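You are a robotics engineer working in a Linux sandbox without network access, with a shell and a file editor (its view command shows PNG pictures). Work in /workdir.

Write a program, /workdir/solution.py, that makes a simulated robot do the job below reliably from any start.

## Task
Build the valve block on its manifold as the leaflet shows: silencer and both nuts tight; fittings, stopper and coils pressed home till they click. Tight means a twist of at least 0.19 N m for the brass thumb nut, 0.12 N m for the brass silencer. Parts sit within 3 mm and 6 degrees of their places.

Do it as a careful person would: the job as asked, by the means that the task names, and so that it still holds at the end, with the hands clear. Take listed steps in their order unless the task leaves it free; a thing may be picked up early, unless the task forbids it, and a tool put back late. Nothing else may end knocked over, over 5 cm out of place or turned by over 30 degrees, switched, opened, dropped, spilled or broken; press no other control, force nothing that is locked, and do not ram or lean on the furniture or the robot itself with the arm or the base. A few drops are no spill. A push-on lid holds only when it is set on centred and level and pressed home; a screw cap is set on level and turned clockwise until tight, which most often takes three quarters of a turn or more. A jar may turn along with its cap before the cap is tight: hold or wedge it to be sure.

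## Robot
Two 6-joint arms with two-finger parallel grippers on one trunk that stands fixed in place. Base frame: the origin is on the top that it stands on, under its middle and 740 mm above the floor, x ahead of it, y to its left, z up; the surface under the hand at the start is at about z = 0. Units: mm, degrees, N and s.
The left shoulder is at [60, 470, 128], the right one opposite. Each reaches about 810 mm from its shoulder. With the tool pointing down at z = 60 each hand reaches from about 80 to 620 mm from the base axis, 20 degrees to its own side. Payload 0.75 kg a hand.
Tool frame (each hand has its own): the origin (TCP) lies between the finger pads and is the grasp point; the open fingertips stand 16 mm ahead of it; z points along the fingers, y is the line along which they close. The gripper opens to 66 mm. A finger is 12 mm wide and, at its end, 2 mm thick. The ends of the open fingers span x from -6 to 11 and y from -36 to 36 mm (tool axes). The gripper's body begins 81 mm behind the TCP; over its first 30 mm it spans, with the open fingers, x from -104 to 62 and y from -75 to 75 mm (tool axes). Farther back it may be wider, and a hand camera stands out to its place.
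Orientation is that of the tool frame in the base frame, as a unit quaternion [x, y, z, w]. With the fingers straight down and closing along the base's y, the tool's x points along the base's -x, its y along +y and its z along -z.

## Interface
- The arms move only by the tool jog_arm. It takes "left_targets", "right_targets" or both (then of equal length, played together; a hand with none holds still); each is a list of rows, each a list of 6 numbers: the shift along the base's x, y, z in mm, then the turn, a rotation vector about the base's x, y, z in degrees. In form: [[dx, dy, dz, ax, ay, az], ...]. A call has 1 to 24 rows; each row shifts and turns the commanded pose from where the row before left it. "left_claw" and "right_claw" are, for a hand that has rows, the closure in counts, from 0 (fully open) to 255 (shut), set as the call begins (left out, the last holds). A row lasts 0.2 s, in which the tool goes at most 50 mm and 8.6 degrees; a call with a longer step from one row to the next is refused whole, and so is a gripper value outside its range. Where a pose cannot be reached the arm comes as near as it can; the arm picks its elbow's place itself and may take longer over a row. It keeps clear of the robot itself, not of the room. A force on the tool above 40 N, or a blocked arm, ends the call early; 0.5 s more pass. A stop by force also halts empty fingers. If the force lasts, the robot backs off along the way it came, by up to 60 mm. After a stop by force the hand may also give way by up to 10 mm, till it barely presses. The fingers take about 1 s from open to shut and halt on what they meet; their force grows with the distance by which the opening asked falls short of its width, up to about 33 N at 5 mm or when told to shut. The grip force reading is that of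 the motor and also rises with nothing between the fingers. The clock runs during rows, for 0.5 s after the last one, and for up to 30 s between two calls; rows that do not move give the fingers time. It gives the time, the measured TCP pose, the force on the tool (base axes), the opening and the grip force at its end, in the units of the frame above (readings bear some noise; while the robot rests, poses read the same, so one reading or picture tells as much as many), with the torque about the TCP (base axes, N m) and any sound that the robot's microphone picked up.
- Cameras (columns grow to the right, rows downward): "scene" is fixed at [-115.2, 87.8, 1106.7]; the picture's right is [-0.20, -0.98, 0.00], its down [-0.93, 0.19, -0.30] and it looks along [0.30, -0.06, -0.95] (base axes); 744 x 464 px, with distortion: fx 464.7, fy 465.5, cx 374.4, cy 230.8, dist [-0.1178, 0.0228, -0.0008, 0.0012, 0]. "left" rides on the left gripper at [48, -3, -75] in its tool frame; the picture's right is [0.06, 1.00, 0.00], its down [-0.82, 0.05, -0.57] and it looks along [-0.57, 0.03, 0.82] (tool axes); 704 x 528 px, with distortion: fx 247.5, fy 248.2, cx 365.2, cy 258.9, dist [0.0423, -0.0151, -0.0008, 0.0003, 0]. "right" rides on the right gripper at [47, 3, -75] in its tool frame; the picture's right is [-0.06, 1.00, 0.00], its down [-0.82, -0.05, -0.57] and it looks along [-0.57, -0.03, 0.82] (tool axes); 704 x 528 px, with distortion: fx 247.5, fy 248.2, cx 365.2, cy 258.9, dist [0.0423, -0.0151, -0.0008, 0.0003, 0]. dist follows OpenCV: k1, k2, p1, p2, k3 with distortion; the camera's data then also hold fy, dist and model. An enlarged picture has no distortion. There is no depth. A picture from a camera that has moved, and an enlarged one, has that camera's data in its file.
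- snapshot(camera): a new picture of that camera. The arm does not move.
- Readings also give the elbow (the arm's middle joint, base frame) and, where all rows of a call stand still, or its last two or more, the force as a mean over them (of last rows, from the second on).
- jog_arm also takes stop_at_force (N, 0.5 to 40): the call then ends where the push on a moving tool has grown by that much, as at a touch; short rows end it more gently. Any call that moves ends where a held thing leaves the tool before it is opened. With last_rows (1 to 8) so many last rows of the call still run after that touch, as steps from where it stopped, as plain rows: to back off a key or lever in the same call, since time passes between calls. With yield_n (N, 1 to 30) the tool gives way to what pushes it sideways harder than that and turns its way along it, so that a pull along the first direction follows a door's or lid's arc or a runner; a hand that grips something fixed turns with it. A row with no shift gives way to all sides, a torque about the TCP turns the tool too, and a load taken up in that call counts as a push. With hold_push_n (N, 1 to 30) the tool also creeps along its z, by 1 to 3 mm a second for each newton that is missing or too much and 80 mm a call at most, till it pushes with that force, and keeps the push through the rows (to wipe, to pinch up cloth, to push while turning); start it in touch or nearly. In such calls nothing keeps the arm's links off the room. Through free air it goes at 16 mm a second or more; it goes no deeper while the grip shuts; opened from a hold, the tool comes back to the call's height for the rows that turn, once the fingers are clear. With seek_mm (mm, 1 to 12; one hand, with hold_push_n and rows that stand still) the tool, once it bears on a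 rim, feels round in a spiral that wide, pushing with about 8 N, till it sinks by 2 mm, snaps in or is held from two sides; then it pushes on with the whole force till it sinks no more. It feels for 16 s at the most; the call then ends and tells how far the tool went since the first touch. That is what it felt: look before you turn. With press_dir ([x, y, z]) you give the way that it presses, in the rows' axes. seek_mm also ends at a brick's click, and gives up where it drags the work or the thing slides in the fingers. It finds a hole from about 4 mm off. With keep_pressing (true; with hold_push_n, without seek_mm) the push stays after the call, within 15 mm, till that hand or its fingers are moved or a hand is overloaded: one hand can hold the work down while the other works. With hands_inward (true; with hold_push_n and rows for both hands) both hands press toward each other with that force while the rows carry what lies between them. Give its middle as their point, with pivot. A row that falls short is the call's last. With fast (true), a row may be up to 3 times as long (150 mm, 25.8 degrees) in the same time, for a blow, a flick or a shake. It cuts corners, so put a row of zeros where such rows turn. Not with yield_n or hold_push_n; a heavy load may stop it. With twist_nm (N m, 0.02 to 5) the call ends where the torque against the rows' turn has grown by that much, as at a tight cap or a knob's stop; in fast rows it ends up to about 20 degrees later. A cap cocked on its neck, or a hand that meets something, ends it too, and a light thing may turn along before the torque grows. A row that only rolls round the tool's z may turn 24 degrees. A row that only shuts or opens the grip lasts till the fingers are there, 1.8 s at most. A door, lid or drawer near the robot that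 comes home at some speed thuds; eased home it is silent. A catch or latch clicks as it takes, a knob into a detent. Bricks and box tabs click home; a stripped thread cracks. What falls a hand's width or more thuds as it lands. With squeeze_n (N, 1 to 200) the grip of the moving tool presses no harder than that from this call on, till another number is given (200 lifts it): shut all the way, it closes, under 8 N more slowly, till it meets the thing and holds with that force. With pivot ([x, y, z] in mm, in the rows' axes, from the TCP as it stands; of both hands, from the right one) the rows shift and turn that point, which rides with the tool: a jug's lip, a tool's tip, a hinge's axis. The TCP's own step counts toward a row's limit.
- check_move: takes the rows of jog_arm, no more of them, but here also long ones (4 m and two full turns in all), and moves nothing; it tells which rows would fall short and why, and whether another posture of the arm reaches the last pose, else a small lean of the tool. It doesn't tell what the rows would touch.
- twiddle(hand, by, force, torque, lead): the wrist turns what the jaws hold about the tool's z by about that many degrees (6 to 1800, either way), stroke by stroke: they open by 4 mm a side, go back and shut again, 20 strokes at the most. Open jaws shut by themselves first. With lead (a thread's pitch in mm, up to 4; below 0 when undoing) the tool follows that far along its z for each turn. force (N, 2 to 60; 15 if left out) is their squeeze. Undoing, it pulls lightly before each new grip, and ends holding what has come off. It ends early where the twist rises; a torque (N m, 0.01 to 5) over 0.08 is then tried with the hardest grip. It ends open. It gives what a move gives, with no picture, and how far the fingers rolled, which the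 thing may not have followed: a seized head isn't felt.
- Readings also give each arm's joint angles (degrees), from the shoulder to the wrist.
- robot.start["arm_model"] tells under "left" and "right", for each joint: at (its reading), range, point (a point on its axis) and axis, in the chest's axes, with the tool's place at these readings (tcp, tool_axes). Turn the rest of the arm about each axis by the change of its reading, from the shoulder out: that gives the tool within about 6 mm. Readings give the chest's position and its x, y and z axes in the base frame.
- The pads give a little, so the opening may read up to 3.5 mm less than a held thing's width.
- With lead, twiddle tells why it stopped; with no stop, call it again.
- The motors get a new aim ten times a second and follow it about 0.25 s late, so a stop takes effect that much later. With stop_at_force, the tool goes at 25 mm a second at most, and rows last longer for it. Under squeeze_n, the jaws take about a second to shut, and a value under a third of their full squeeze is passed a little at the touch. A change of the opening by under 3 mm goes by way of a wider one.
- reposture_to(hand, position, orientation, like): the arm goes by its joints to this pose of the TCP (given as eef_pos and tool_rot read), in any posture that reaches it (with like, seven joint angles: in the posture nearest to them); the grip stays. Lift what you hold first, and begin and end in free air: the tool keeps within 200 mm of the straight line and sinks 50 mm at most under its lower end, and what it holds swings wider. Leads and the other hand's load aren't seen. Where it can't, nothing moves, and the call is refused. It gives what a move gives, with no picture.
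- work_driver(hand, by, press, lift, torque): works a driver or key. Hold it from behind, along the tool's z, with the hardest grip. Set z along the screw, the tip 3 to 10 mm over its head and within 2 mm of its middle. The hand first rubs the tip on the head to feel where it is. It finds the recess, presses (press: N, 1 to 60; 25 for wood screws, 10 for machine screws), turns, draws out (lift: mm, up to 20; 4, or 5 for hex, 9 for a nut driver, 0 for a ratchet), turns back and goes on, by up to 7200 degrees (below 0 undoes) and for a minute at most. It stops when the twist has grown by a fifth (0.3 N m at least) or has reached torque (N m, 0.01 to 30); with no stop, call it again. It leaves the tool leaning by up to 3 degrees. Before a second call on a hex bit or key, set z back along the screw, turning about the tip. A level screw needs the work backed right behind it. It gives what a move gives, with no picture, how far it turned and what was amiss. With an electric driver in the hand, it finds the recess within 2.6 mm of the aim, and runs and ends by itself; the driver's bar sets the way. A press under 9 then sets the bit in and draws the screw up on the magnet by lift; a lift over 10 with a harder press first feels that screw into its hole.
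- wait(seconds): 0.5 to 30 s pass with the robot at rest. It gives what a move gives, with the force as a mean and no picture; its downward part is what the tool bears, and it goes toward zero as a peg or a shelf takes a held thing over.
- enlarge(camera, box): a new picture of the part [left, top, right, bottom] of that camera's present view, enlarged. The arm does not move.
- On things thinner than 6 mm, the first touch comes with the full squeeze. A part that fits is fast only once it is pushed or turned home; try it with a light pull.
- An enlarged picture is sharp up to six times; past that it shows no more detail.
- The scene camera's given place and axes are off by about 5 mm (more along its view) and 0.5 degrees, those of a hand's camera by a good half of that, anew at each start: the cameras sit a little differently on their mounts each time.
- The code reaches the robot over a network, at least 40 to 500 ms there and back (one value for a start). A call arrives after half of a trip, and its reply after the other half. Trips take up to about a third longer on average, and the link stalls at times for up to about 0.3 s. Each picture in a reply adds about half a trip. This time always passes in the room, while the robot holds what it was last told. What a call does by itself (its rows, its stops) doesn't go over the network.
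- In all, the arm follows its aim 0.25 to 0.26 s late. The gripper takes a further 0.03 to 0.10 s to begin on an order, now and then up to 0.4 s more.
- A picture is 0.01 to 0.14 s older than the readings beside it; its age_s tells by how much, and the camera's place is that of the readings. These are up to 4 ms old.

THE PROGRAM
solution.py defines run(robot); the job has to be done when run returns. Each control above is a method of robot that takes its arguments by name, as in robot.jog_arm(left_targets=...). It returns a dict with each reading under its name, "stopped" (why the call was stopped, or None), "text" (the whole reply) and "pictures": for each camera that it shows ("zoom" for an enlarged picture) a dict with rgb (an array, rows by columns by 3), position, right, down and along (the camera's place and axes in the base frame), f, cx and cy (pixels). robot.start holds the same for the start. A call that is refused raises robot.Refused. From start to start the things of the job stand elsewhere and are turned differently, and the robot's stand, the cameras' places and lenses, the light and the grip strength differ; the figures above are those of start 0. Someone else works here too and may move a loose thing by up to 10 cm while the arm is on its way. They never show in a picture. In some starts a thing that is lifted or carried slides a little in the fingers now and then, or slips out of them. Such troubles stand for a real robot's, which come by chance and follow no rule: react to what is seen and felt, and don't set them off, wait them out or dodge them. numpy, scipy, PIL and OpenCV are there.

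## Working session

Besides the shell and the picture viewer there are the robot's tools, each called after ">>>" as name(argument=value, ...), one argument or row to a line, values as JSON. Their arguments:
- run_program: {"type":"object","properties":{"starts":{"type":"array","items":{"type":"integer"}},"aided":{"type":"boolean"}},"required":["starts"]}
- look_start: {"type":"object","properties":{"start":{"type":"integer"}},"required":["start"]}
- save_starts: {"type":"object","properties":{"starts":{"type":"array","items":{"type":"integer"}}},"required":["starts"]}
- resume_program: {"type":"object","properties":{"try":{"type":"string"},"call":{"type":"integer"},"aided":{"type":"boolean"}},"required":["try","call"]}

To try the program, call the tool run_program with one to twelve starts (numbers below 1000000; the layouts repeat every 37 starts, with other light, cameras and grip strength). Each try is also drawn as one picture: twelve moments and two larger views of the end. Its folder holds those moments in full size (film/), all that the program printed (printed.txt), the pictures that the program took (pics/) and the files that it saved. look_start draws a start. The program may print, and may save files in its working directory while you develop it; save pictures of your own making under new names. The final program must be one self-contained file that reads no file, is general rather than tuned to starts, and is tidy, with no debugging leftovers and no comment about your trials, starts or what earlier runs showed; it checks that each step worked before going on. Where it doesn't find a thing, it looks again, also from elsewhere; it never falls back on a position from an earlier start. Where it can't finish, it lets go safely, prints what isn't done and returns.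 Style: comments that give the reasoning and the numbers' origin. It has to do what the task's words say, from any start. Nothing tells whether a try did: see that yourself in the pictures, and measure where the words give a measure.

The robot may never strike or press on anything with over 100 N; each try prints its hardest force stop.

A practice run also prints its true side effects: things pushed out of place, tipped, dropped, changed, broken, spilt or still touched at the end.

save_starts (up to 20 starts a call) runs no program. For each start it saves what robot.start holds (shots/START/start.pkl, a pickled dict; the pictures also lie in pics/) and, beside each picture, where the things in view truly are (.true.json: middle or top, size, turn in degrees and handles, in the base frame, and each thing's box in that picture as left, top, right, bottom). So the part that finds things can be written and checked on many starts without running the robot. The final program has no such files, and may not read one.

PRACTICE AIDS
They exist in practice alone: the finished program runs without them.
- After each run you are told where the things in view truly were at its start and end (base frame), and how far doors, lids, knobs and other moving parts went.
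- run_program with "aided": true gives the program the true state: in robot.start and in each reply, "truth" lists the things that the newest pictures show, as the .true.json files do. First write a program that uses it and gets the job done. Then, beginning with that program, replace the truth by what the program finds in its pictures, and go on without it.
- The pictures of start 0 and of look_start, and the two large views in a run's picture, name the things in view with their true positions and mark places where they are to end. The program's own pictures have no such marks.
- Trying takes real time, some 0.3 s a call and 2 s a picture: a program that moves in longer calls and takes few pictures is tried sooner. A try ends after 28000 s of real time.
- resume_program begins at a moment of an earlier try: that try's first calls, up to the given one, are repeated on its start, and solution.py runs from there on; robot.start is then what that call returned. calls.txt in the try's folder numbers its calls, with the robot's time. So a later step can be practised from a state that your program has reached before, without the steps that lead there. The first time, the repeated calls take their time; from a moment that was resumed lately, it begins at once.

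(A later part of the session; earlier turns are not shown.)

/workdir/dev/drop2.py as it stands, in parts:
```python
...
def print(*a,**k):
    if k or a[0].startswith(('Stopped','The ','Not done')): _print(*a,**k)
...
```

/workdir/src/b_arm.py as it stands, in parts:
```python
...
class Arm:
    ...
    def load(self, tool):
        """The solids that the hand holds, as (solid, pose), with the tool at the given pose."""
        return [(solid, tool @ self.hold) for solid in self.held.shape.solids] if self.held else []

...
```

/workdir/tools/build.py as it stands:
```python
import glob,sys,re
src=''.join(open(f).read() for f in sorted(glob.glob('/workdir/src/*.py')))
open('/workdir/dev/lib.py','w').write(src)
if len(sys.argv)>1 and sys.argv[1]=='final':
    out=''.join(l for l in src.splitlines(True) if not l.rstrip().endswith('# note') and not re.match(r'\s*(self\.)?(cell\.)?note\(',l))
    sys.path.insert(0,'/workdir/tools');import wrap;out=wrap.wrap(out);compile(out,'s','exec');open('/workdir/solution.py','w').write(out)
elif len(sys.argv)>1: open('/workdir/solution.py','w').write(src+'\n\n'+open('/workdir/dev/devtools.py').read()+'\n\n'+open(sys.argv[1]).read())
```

```bash
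cd /workdir/dev; python3 - <<'E'
import pickle,glob
L=pickle.load(open('/workdir/runs/040_start223/log.pkl','rb'))
for i in range(322,328):
    n,k,r=L[i];print(i,n,list(r.keys())[-8:],repr(r['text'][-160:]))
import collections
C=collections.Counter()
for f in glob.glob('/workdir/runs/0[34]*/log.pkl'):
    for n,k,r in pickle.load(open(f,'rb')):
        if 'heard' in r or 'snap' in r.get('text','').replace('snapshot',''): C[n,r.get('heard','')[:50]]+=1
print(C.most_common(14))
E
cat heard.py; for r in 025 027 029 031 033 034; do python3 heard.py $r | grep -v "f1:S f2:S f3:S st:S c1:S c2:S c3:S"; done | cut -c1-100
```

```text
322 jog_arm ['right_opening', 'right_grip_force', 'right_joint angles', 'right_elbow', "right joints allow a turn about the tool's z of", 'chest position', 'chest axes', 'pictures'] "ht joints allow a turn about the tool's z of: [160.0, -190.0]\nchest position: [0.0, -0.0, 127.9]\nchest axes: [[1.0, 0.0, 0.0], [0.0, 1.0, 0.0], [0.0, 0.0, 1.0]]"
323 jog_arm ['right_opening', 'right_grip_force', 'right_joint angles', 'right_elbow', "right joints allow a turn about the tool's z of", 'chest position', 'chest axes', 'pictures'] "ht joints allow a turn about the tool's z of: [160.0, -190.0]\nchest position: [0.0, -0.0, 127.9]\nchest axes: [[1.0, 0.0, 0.0], [0.0, 1.0, 0.0], [0.0, 0.0, 1.0]]"
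324 jog_arm ['right_opening', 'right_grip_force', 'right_joint angles', 'right_elbow', "right joints allow a turn about the tool's z of", 'chest position', 'chest axes', 'pictures'] "ht joints allow a turn about the tool's z of: [160.0, -190.0]\nchest position: [0.0, -0.0, 127.9]\nchest axes: [[1.0, 0.0, 0.0], [0.0, 1.0, 0.0], [0.0, 0.0, 1.0]]"
325 enlarge ['stopped', 'text', '3.07 times; it has an f, cx and cy of its own', 'pictures'] '3.07 times; it has an f, cx and cy of its own'
326 jog_arm ['right_opening', 'right_grip_force', 'right_joint angles', 'right_elbow', "right joints allow a turn about the tool's z of", 'chest position', 'chest axes', 'pictures'] "ts allow a turn about the tool's z of: [160.0, -190.0]\nchest position: [0.0, -0.0, 127.9]\nchest axes: [[1.0, 0.0, 0.0001], [0.0, 1.0, 0.0], [-0.0001, 0.0, 1.0]]"
327 jog_arm ['right_opening', 'right_grip_force', 'right_joint angles', 'right_elbow', "right joints allow a turn about the tool's z of", 'chest position', 'chest axes', 'pictures'] "ts allow a turn about the tool's z of: [160.0, -190.0]\nchest position: [0.0, -0.0, 127.9]\nchest axes: [[1.0, 0.0, 0.0001], [0.0, 1.0, 0.0], [-0.0001, 0.0, 1.0]]"
[(('jog_arm', 'snap'), 474), (('jog_arm', 'thud'), 59), (('jog_arm', 'thud, thud, thud'), 1)]
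# heard.py RUN..: the sounds of each start, in order, under the seat being worked on
import sys,glob,pickle,re
for pat in sys.argv[1:]:
  for d in sorted(glob.glob('/workdir/runs/%s*'%pat)):
    log=pickle.load(open(d+'/log.pkl','rb'));marks=[]
    for l in open(d+'/notes.txt'):
        m=re.match(r'c(\d+) .*? == (silencer|stopper|strap|\w+ \w+)',l)
        if m: marks.append((int(m[1]),m[2].replace('fitting ','f').replace('coil ','c').replace('stopper','st')))
    out=[]
    for i,(n,k,r) in enumerate(log):
        h=r.get('heard') if isinstance(r,dict) else None
        if h: out.append('%s:%s'%(([m for c,m in marks if c<i] or ['-'])[-1],h.replace('snap','S')))
    print(d.split('/')[-1][2:],' '.join(out))
5_start16 f1:S f2:S f3:S st:S
7_start23 f1:S f2:S f3:S st:S strap:thud left nut:thud, thud, thud, thud
9_start12 f1:S f2:S f3:S st:S c1:thud c1:S c2:S
9_start4 f1:S f2:S f3:S st:S c1:S c1:pop c1:S c2:S c3:S
9_start42 f1:S f2:S f3:S st:S
1_start204 f1:S f2:S f3:S st:S
3_start300 f1:S f2:S f3:S st:S blue valve:thud blanking block:thud strap:thud c1:S c2:S c3:S
3_start301 f1:S f2:S f3:S st:S green valve:thud left nut:thud c1:S c2:S c3:S
3_start302 f1:S f2:S f3:S st:S yellow valve:thud
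3_start303 f1:S f2:S f3:S st:S blue valve:thud
3_start304 f1:S f2:S f3:S st:S strap:thud left nut:thud c1:S c2:S c3:S
3_start305 f1:S f2:S f3:S st:S blanking block:thud strap:thud c1:S c2:S c3:S
3_start306 f1:S f2:S f3:S st:S blue valve:thud green valve:thud c1:S c2:S c3:S
3_start307 f1:S f2:S f3:S st:S blue valve:thud left nut:thud right nut:thud c1:S c2:S c3:S
3_start308 f1:S f2:S f3:S st:S blue valve:thud yellow valve:thud
3_start309 f1:S f2:S f3:S st:S blanking block:thud right nut:thud c1:S c2:S c3:S
3_start310 f1:S f2:S f3:S st:S left nut:thud c1:S c2:S c3:S
3_start311 f1:S f2:S f3:S st:S green valve:thud right nut:thud c1:S c2:S c3:S
4_start302 f1:S f2:S f3:S yellow valve:thud
4_start303 f1:S f2:S f3:S st:S blue valve:thud
4_start308 f1:S f2:S f3:S st:S blue valve:thud yellow valve:thud
4_start311 f1:S f2:S f3:S st:S green valve:thud right nut:thud c1:S c2:S c3:S
4_start312 f1:S f2:S f3:S st:S left nut:thud right nut:thud c1:S c2:S c3:S
4_start313 f1:S f2:S f3:S st:S yellow valve:thud c1:S c2:S c3:S
4_start314 f1:S f2:S f3:S st:S blue valve:thud green valve:thud c1:S c2:S c3:S
4_start316 f1:S f2:S f3:S st:S blue valve:thud left nut:thud c1:S c2:S c3:S
4_start317 f1:S f2:S f3:S st:S right nut:thud c1:S c2:S c3:S
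4_start318 f1:S f2:S f3:S st:S blanking block:thud strap:thud left nut:thud c1:S c2:S c3:S
4_start319 f1:S f2:S f3:S st:S blue valve:thud c1:S c2:S c3:S
```

```bash
cd /workdir; cat > solution.py <<'E'
def run(robot):
    r=robot.jog_arm(right_targets=[[0,0,3,0,0,0]]*2)
    for k in range(14):
        r=robot.jog_arm(right_targets=[[0,0,1.0,0,0,0],[0,0,0,0,0,0]])
        print(k,r['right_eef_pos'],r['right_wrist_force'],r['right_opening'],r.get('heard',''))
E
```

```text
(no output)
```

>>> resume_program(
  try="040_start223",
  call=330,
)

```text
start 223: the program ran to its end; ended at 584 s after 15 calls; force stops 0; side effects: valve fitting2 is still touched; picture: runs/041_start223/film.png
truly, at the start (base frame, mm): orange seal plate middle [105.0, -90.0, 4.0], turned -147.0 degrees; orange seal plate middle [378.0, 60.0, 4.0], turned 33.0 degrees; orange seal plate middle [296.0, 321.0, 4.0], turned -149.0 degrees; orange seal plate middle [494.0, 224.0, 4.0], turned -150.0 degrees; blue valve middle [172.0, 379.0, 23.0], turned 55.0 degrees; green valve middle [370.0, 212.0, 23.0], turned -2.0 degrees; yellow valve middle [218.0, 146.0, 23.0], turned -71.0 degrees; white blanking block middle [255.0, 72.0, 14.0], turned 99.0 degrees; clamping strap middle [428.0, 220.0, 5.0], turned -91.0 degrees; black coil middle [394.0, -100.0, 13.0], turned 124.0 degrees; black coil middle [155.0, -324.0, 13.0], turned -154.0 degrees; black coil middle [108.0, -324.0, 13.0], turned 164.0 degrees; brass thumb nut middle [198.0, -92.0, 9.0], turned -8.0 degrees; brass thumb nut middle [338.0, -291.0, 9.0], turned 14.0 degrees; blue air fitting middle [343.0, -353.0, 16.0], turned -42.0 degrees; blue air fitting middle [173.0, -53.0, 16.0], turned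 -169.0 degrees
truly, at the end (base frame, mm): orange seal plate middle [105.0, -90.0, 4.0], turned -147.0 degrees; orange seal plate middle [378.0, 60.0, 4.0], turned 33.0 degrees; orange seal plate middle [296.0, 321.0, 4.0], turned -149.0 degrees; orange seal plate middle [494.0, 224.0, 4.0], turned -150.0 degrees; blue valve middle [172.0, 379.0, 23.0], turned 55.0 degrees; green valve middle [370.0, 212.0, 23.0], turned -2.0 degrees; yellow valve middle [218.0, 146.0, 23.0], turned -71.0 degrees; white blanking block middle [255.0, 72.0, 14.0], turned 99.0 degrees; clamping strap middle [428.0, 220.0, 5.0], turned -91.0 degrees; black coil middle [394.0, -100.0, 13.0], turned 124.0 degrees; black coil middle [155.0, -324.0, 13.0], turned -154.0 degrees; black coil middle [108.0, -324.0, 13.0], turned 164.0 degrees; brass thumb nut middle [198.0, -92.0, 9.0], turned -8.0 degrees; brass thumb nut middle [338.0, -291.0, 9.0], turned 14.0 degrees; blue air fitting middle [262.0, -92.0, 33.0], turned -92.0 degrees; red stopper middle [493.0, -345.0, 14.0], turned -118.0 degrees
0 [267.5, -94.2, 49.8] [0.9, 1.9, 7.5] 14.2 
1 [267.5, -94.2, 49.8] [0.5, 2.0, 7.1] 14.2 
2 [267.5, -94.2, 49.8] [1.3, 2.7, 4.2] 14.2 
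3 [267.5, -94.2, 49.8] [1.7, 2.6, 3.1] 14.2 
4 [267.5, -94.2, 49.8] [1.7, 2.9, 0.5] 14.2 
5 [267.5, -94.2, 49.8] [1.8, 3.7, 1.0] 14.2 
6 [267.5, -94.3, 49.8] [3.1, 2.7, -0.9] 14.2 
7 [267.5, -94.2, 49.8] [1.9, 2.5, -2.8] 14.2 
8 [267.5, -94.3, 49.8] [1.7, 3.2, -4.4] 14.2 
9 [267.5, -94.3, 49.9] [2.9, 4.0, -5.0] 14.2 
10 [267.5, -94.3, 49.9] [3.5, 5.0, -7.4] 14.2 
11 [266.1, -95.7, 50.6] [1.8, 4.9, -1.4] 14.2 pop
12 [266.2, -95.7, 50.6] [4.4, 5.0, -5.3] 14.2 snap
13 [266.2, -95.7, 50.6] [3.6, 6.5, -7.0] 14.2
```

```bash
cd /workdir; python3 tools/build.py final; cp solution.py bak/final_040.py; cat dev/drop.py; echo ------; cat dev/drop2.py
```

```text
import traceback
_run=run;_init=Job.__init__;JOBS=[]
def _keep(self,robot): _init(self,robot);JOBS.append(self)
Job.__init__=_keep
_fill=Job.fill
def _fill2(self,seat):
    dump_cal(self.cell);dump_cal(self.cell,'state_%d.pkl'%(len(self.cell.robot.log)-1));self.cell.robot.save();_fill(self,seat)
Job.fill=_fill2
_print=print
def print(*a,**k):
    if k or a[0].startswith(('Stopped','The ','Not done')): _print(*a,**k)
def run(robot):
    robot=Log(robot)
    try: _run(robot)
    except Exception: traceback.print_exc(file=NOTES);NOTES.flush();_print('CRASH')
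    finally:
        robot.save()
        if JOBS and JOBS[0].cell.manifold: dump_cal(JOBS[0].cell)

# ---- stress test of the recovery: let go of parts in mid-carry (practice only) ----
STRESS=dict(share=0.45,first=0.4,armed=False,rng=None)
_go=Cell.go
def _go2(self,arm,goal):
    if arm.held and STRESS['armed'] and not np.isnan(goal).any():
        rng=STRESS['rng']
        if rng.random()<STRESS['first']:
            STRESS['armed']=False;T=arm.true_pose()
            for _ in range(8):
                a=rng.uniform(0,7);G=pose(T[:3,3],rot(vec(np.cos(a),np.sin(a),0)*rng.uniform(20,50)*(1 if arm.held.kind is not STRAP else .2))@T[:3,:3])
                if arm.margin(arm.joints_for(G))>5 and self.room(arm.held).clearance(G,arm.opening,arm.load(np.eye(4)))>5 and not self.toward_body(arm,G).any(): arm.line(G,10);break
            self.note("DROP",arm.held.name,inv(self.manifold.T)@arm.true_pose()@arm.hold)
            arm.grip(min(arm.width+6,66));arm.grip(0);arm.grip(0)
            self.note("DROP did not fall")
        path=self.route(arm,goal)
        near=[k for k,q in enumerate(path) if (abs(carry(inv(self.manifold.T),arm.true_pose(q)[:3,3])[:2]-(-15,0))<(75,140)).all()]
        k=int(rng.choice(near)) if near and rng.random()<0.9 else int(rng.integers(len(path)))
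        STRESS['armed']=False
        arm.follow(path[:k+1])
        self.note("DROP",arm.held.name,inv(self.manifold.T)@arm.true_pose()@arm.hold)
        arm.set_claw(min(arm.width+3,66));arm.follow(path[k:k+3]);arm.grip(0);arm.grip(0)
        self.note("DROP did not fall")
    _go(self,arm,goal)
Cell.go=_go2
def _tighten(self,seat):
    seat.fast=True;seat.skip=True
    return None
_finish=Job.finish
def _finish2(self,seat,arm):
    if seat.thread:
        self.inspect(seat,arm);seat.done=True
    else: _finish(self,seat,arm)
Job.finish=_finish2
_fill3=Job.fill
_fetch=Job.fetch
class GiveUp(Exception): pass
def _fetch2(self,seat):
    seat.tries=getattr(seat,'tries',0)+1
    if seat.tries>7 or getattr(seat,'unfound',0)>0: raise GiveUp()
    try: return _fetch(self,seat)
    except Trouble as t:
        if isinstance(t,Missing): seat.unfound=getattr(seat,'unfound',0)+1
        raise
Job.fetch=_fetch2
def _fill4(self,seat):
    if STRESS['rng'] is None: STRESS['rng']=np.random.default_rng(int(abs(sum(self.cell.robot.start['left_eef_pos'])*1000))+SALT)
    STRESS['armed']=STRESS['rng'].random()<STRESS['share']
    try: _fill3(self,seat)
    except GiveUp:
        self.cell.note("TROUBLE GAVE UP",seat.name)
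        if seat.kind in (SEAL,STRAP,*VALVES): raise Trouble('gave up')
Job.fill=_fill4
SALT=2

_study=Finder.study
def _study2(self,kind,point,guess=None):
    c0=len(self.cell.robot.log);things=[(t.name,t.T.copy()) for t in self.cell.things]
    _study(self,kind,point,guess)
    pickle.dump(dict(kind=kind.name,point=point,guess=guess,things=things,calls=(c0,len(self.cell.robot.log)),greys={a.hand:g for a,g in self.greys.items()}),open('study_%d.pkl'%c0,'wb'))
    self.cell.robot.save()
Finder.study=_study2
------
import traceback
_run=run;_init=Job.__init__;JOBS=[]
def _keep(self,robot): _init(self,robot);JOBS.append(self)
Job.__init__=_keep
_fill=Job.fill
def _fill2(self,seat):
    dump_cal(self.cell);dump_cal(self.cell,'state_%d.pkl'%(len(self.cell.robot.log)-1));self.cell.robot.save();_fill(self,seat)
Job.fill=_fill2
_print=print
def print(*a,**k):
    if k or a[0].startswith(('Stopped','The ','Not done')): _print(*a,**k)
def run(robot):
    robot=Log(robot)
    try: _run(robot)
    except Exception: traceback.print_exc(file=NOTES);NOTES.flush();_print('CRASH')
    finally:
        robot.save()
        if JOBS and JOBS[0].cell.manifold: dump_cal(JOBS[0].cell)

# ---- stress test of the recovery: let go of parts in mid-carry (practice only) ----
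STRESS=dict(share=0.7,first=0.4,armed=False,rng=None)
_go=Cell.go
def _go2(self,arm,goal):
    if arm.held and STRESS['armed'] and not np.isnan(goal).any():
        rng=STRESS['rng']
        if rng.random()<STRESS['first']:
            STRESS['armed']=False;T=arm.true_pose()
            for _ in range(8):
                a=rng.uniform(0,7);G=pose(T[:3,3],rot(vec(np.cos(a),np.sin(a),0)*rng.uniform(5,35)*(1 if arm.held.kind is not STRAP else .2))@T[:3,:3])
                if arm.margin(arm.joints_for(G))>5 and self.room(arm.held).clearance(G,arm.opening,arm.load(np.eye(4)))>5 and not self.toward_body(arm,G).any(): arm.line(G,10);break
            self.note("DROP",arm.held.name,inv(self.manifold.T)@arm.true_pose()@arm.hold)
            arm.grip(min(arm.width+6,66));arm.grip(0);arm.grip(0)
            self.note("DROP did not fall")
        path=self.route(arm,goal)
        p0=arm.true_pose()[:3,3];want=rng.uniform(60,170)
        k=int(np.argmin([abs(norm((arm.true_pose(q)[:3,3]-p0)[:2])-want) for q in path]))
        STRESS['armed']=False
        arm.follow(path[:k+1])
        self.note("DROP",arm.held.name,inv(self.manifold.T)@arm.true_pose()@arm.hold)
        arm.set_claw(min(arm.width+3,66));arm.follow(path[k:k+3]);arm.grip(0);arm.grip(0)
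        self.note("DROP did not fall")
    _go(self,arm,goal)
Cell.go=_go2
def _tighten(self,seat):
    seat.fast=True;seat.skip=True
    return None
_finish=Job.finish
def _finish2(self,seat,arm):
    if seat.thread:
        self.inspect(seat,arm);seat.done=True
    else: _finish(self,seat,arm)
Job.finish=_finish2
_fill3=Job.fill
_fetch=Job.fetch
class GiveUp(Exception): pass
def _fetch2(self,seat):
    seat.tries=getattr(seat,'tries',0)+1
    if seat.tries>7 or getattr(seat,'unfound',0)>0: raise GiveUp()
    try: return _fetch(self,seat)
    except Trouble as t:
        if isinstance(t,Missing): seat.unfound=getattr(seat,'unfound',0)+1
        raise
Job.fetch=_fetch2
def _fill4(self,seat):
    if STRESS['rng'] is None: STRESS['rng']=np.random.default_rng(int(abs(sum(self.cell.robot.start['left_eef_pos'])*1000))+SALT)
    STRESS['armed']=STRESS['rng'].random()<STRESS['share']+(seat.kind is BLOCK) and seat.kind in (*VALVES,STRAP,NUT)
    try: _fill3(self,seat)
    except GiveUp:
        self.cell.note("TROUBLE GAVE UP",seat.name)
        if seat.kind in (SEAL,STRAP,*VALVES): raise Trouble('gave up')
Job.fill=_fill4
SALT=3

_study=Finder.study
def _study2(self,kind,point,guess=None):
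    c0=len(self.cell.robot.log);things=[(t.name,t.T.copy()) for t in self.cell.things]
    _study(self,kind,point,guess)
    pickle.dump(dict(kind=kind.name,point=point,guess=guess,things=things,calls=(c0,len(self.cell.robot.log)),greys={a.hand:g for a,g in self.greys.items()}),open('study_%d.pkl'%c0,'wb'))
    self.cell.robot.save()
Finder.study=_study2
```

```bash
cd /workdir && ls && ls dev tools bak | head -120 && wc -l solution.py src/* && cat dev/drop2.py && cat dev/drop.py
```

```text
bak
dev
pics
runs
shots
solution.py
src
start0
tools
bak:
final_040.py
src_017
src_020
src_023
src_026
src_029
src_030
src_030pre
src_031
src_033
src_034
src_035
src_039

dev:
__pycache__
base0.py
blk.py
blk2.py
calls.py
cmd.py
cmd2.py
cmd3.py
cmd4.py
devtools.py
dr1.py
draw.py
drop.py
drop2.py
drops.py
e1.py
e10.py
e11.py
e12.py
e13.py
e14.py
e15.py
e16.py
e17.py
e18.py
e19.py
e2.py
e20.py
e21.py
e22.py
e23.py
e24.py
e25.py
e26.py
e27.py
e28.py
e29.py
e3.py
e30.py
e31.py
e32.py
e4.py
e5.py
e6.py
e7.py
e8.py
e9.py
felt.py
finds.py
first.py
full.py
geo0.py
heard.py
lib.py
mast.py
near.py
nf.sh
off.py
pic.py
plans.py
replay.py
res.py
restore.py
seam.py
seam2.py
slips.py
st0.py
st1.py
st2.py
strap.py
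strap2.py
strap3.py
strap4.py
sum.sh
tumble.py
tw.py
tw2.py
tw3.py
tw4.py
v0.py
wsag.py
x1.py
x10.py
x11.py
x12.py
x13.py
x14.py
x2.py
x20.py
x3.py
x4.py
x5.py
x6.py
x7.py
x8.py
x9.py

tools:
build.py
mont.py
res.sh
res2.sh
sub.py
topview.py
  2832 solution.py
   137 src/a_geometry.py
   262 src/b_arm.py
   232 src/c_shapes.py
   264 src/d_vision.py
   303 src/e_cell.py
   565 src/f_find.py
   337 src/g_plan.py
   223 src/h_feel.py
   481 src/i_job.py
  5636 total
import traceback
_run=run;_init=Job.__init__;JOBS=[]
def _keep(self,robot): _init(self,robot);JOBS.append(self)
Job.__init__=_keep
_fill=Job.fill
def _fill2(self,seat):
    dump_cal(self.cell);dump_cal(self.cell,'state_%d.pkl'%(len(self.cell.robot.log)-1));self.cell.robot.save();_fill(self,seat)
Job.fill=_fill2
_print=print
def print(*a,**k):
    if k or a[0].startswith(('Stopped','The ','Not done')): _print(*a,**k)
def run(robot):
    robot=Log(robot)
    try: _run(robot)
    except Exception: traceback.print_exc(file=NOTES);NOTES.flush();_print('CRASH')
    finally:
        robot.save()
        if JOBS and JOBS[0].cell.manifold: dump_cal(JOBS[0].cell)

# ---- stress test of the recovery: let go of parts in mid-carry (practice only) ----
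STRESS=dict(share=0.7,first=0.4,armed=False,rng=None)
_go=Cell.go
def _go2(self,arm,goal):
    if arm.held and STRESS['armed'] and not np.isnan(goal).any():
        rng=STRESS['rng']
        if rng.random()<STRESS['first']:
            STRESS['armed']=False;T=arm.true_pose()
            for _ in range(8):
                a=rng.uniform(0,7);G=pose(T[:3,3],rot(vec(np.cos(a),np.sin(a),0)*rng.uniform(5,35)*(1 if arm.held.kind is not STRAP else .2))@T[:3,:3])
                if arm.margin(arm.joints_for(G))>5 and self.room(arm.held).clearance(G,arm.opening,arm.load(np.eye(4)))>5 and not self.toward_body(arm,G).any(): arm.line(G,10);break
            self.note("DROP",arm.held.name,inv(self.manifold.T)@arm.true_pose()@arm.hold)
            arm.grip(min(arm.width+6,66));arm.grip(0);arm.grip(0)
            self.note("DROP did not fall")
        path=self.route(arm,goal)
        p0=arm.true_pose()[:3,3];want=rng.uniform(60,170)
        k=int(np.argmin([abs(norm((arm.true_pose(q)[:3,3]-p0)[:2])-want) for q in path]))
        STRESS['armed']=False
        arm.follow(path[:k+1])
        self.note("DROP",arm.held.name,inv(self.manifold.T)@arm.true_pose()@arm.hold)
        arm.set_claw(min(arm.width+3,66));arm.follow(path[k:k+3]);arm.grip(0);arm.grip(0)
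        self.note("DROP did not fall")
    _go(self,arm,goal)
Cell.go=_go2
def _tighten(self,seat):
    seat.fast=True;seat.skip=True
    return None
_finish=Job.finish
def _finish2(self,seat,arm):
    if seat.thread:
        self.inspect(seat,arm);seat.done=True
    else: _finish(self,seat,arm)
Job.finish=_finish2
_fill3=Job.fill
_fetch=Job.fetch
class GiveUp(Exception): pass
def _fetch2(self,seat):
    seat.tries=getattr(seat,'tries',0)+1
    if seat.tries>7 or getattr(seat,'unfound',0)>0: raise GiveUp()
    try: return _fetch(self,seat)
    except Trouble as t:
        if isinstance(t,Missing): seat.unfound=getattr(seat,'unfound',0)+1
        raise
Job.fetch=_fetch2
def _fill4(self,seat):
    if STRESS['rng'] is None: STRESS['rng']=np.random.default_rng(int(abs(sum(self.cell.robot.start['left_eef_pos'])*1000))+SALT)
    STRESS['armed']=STRESS['rng'].random()<STRESS['share']+(seat.kind is BLOCK) and seat.kind in (*VALVES,STRAP,NUT)
    try: _fill3(self,seat)
    except GiveUp:
        self.cell.note("TROUBLE GAVE UP",seat.name)
        if seat.kind in (SEAL,STRAP,*VALVES): raise Trouble('gave up')
Job.fill=_fill4
SALT=3

_study=Finder.study
def _study2(self,kind,point,guess=None):
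    c0=len(self.cell.robot.log);things=[(t.name,t.T.copy()) for t in self.cell.things]
    _study(self,kind,point,guess)
    pickle.dump(dict(kind=kind.name,point=point,guess=guess,things=things,calls=(c0,len(self.cell.robot.log)),greys={a.hand:g for a,g in self.greys.items()}),open('study_%d.pkl'%c0,'wb'))
    self.cell.robot.save()
Finder.study=_study2
import traceback
_run=run;_init=Job.__init__;JOBS=[]
def _keep(self,robot): _init(self,robot);JOBS.append(self)
Job.__init__=_keep
_fill=Job.fill
def _fill2(self,seat):
    dump_cal(self.cell);dump_cal(self.cell,'state_%d.pkl'%(len(self.cell.robot.log)-1));self.cell.robot.save();_fill(self,seat)
Job.fill=_fill2
_print=print
def print(*a,**k):
    if k or a[0].startswith(('Stopped','The ','Not done')): _print(*a,**k)
def run(robot):
    robot=Log(robot)
    try: _run(robot)
    except Exception: traceback.print_exc(file=NOTES);NOTES.flush();_print('CRASH')
    finally:
        robot.save()
        if JOBS and JOBS[0].cell.manifold: dump_cal(JOBS[0].cell)

# ---- stress test of the recovery: let go of parts in mid-carry (practice only) ----
STRESS=dict(share=0.45,first=0.4,armed=False,rng=None)
_go=Cell.go
def _go2(self,arm,goal):
    if arm.held and STRESS['armed'] and not np.isnan(goal).any():
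        rng=STRESS['rng']
        if rng.random()<STRESS['first']:
            STRESS['armed']=False;T=arm.true_pose()
            for _ in range(8):
                a=rng.uniform(0,7);G=pose(T[:3,3],rot(vec(np.cos(a),np.sin(a),0)*rng.uniform(20,50)*(1 if arm.held.kind is not STRAP else .2))@T[:3,:3])
                if arm.margin(arm.joints_for(G))>5 and self.room(arm.held).clearance(G,arm.opening,arm.load(np.eye(4)))>5 and not self.toward_body(arm,G).any(): arm.line(G,10);break
            self.note("DROP",arm.held.name,inv(self.manifold.T)@arm.true_pose()@arm.hold)
            arm.grip(min(arm.width+6,66));arm.grip(0);arm.grip(0)
            self.note("DROP did not fall")
        path=self.route(arm,goal)
        near=[k for k,q in enumerate(path) if (abs(carry(inv(self.manifold.T),arm.true_pose(q)[:3,3])[:2]-(-15,0))<(75,140)).all()]
        k=int(rng.choice(near)) if near and rng.random()<0.9 else int(rng.integers(len(path)))
        STRESS['armed']=False
        arm.follow(path[:k+1])
        self.note("DROP",arm.held.name,inv(self.manifold.T)@arm.true_pose()@arm.hold)
        arm.set_claw(min(arm.width+3,66));arm.follow(path[k:k+3]);arm.grip(0);arm.grip(0)
        self.note("DROP did not fall")
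    _go(self,arm,goal)
Cell.go=_go2
def _tighten(self,seat):
    seat.fast=True;seat.skip=True
    return None
_finish=Job.finish
def _finish2(self,seat,arm):
    if seat.thread:
        self.inspect(seat,arm);seat.done=True
    else: _finish(self,seat,arm)
Job.finish=_finish2
_fill3=Job.fill
_fetch=Job.fetch
class GiveUp(Exception): pass
def _fetch2(self,seat):
    seat.tries=getattr(seat,'tries',0)+1
    if seat.tries>7 or getattr(seat,'unfound',0)>0: raise GiveUp()
    try: return _fetch(self,seat)
    except Trouble as t:
        if isinstance(t,Missing): seat.unfound=getattr(seat,'unfound',0)+1
        raise
Job.fetch=_fetch2
def _fill4(self,seat):
    if STRESS['rng'] is None: STRESS['rng']=np.random.default_rng(int(abs(sum(self.cell.robot.start['left_eef_pos'])*1000))+SALT)
    STRESS['armed']=STRESS['rng'].random()<STRESS['share']
    try: _fill3(self,seat)
    except GiveUp:
        self.cell.note("TROUBLE GAVE UP",seat.name)
        if seat.kind in (SEAL,STRAP,*VALVES): raise Trouble('gave up')
Job.fill=_fill4
SALT=2

_study=Finder.study
def _study2(self,kind,point,guess=None):
    c0=len(self.cell.robot.log);things=[(t.name,t.T.copy()) for t in self.cell.things]
    _study(self,kind,point,guess)
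    pickle.dump(dict(kind=kind.name,point=point,guess=guess,things=things,calls=(c0,len(self.cell.robot.log)),greys={a.hand:g for a,g in self.greys.items()}),open('study_%d.pkl'%c0,'wb'))
    self.cell.robot.save()
Finder.study=_study2
```

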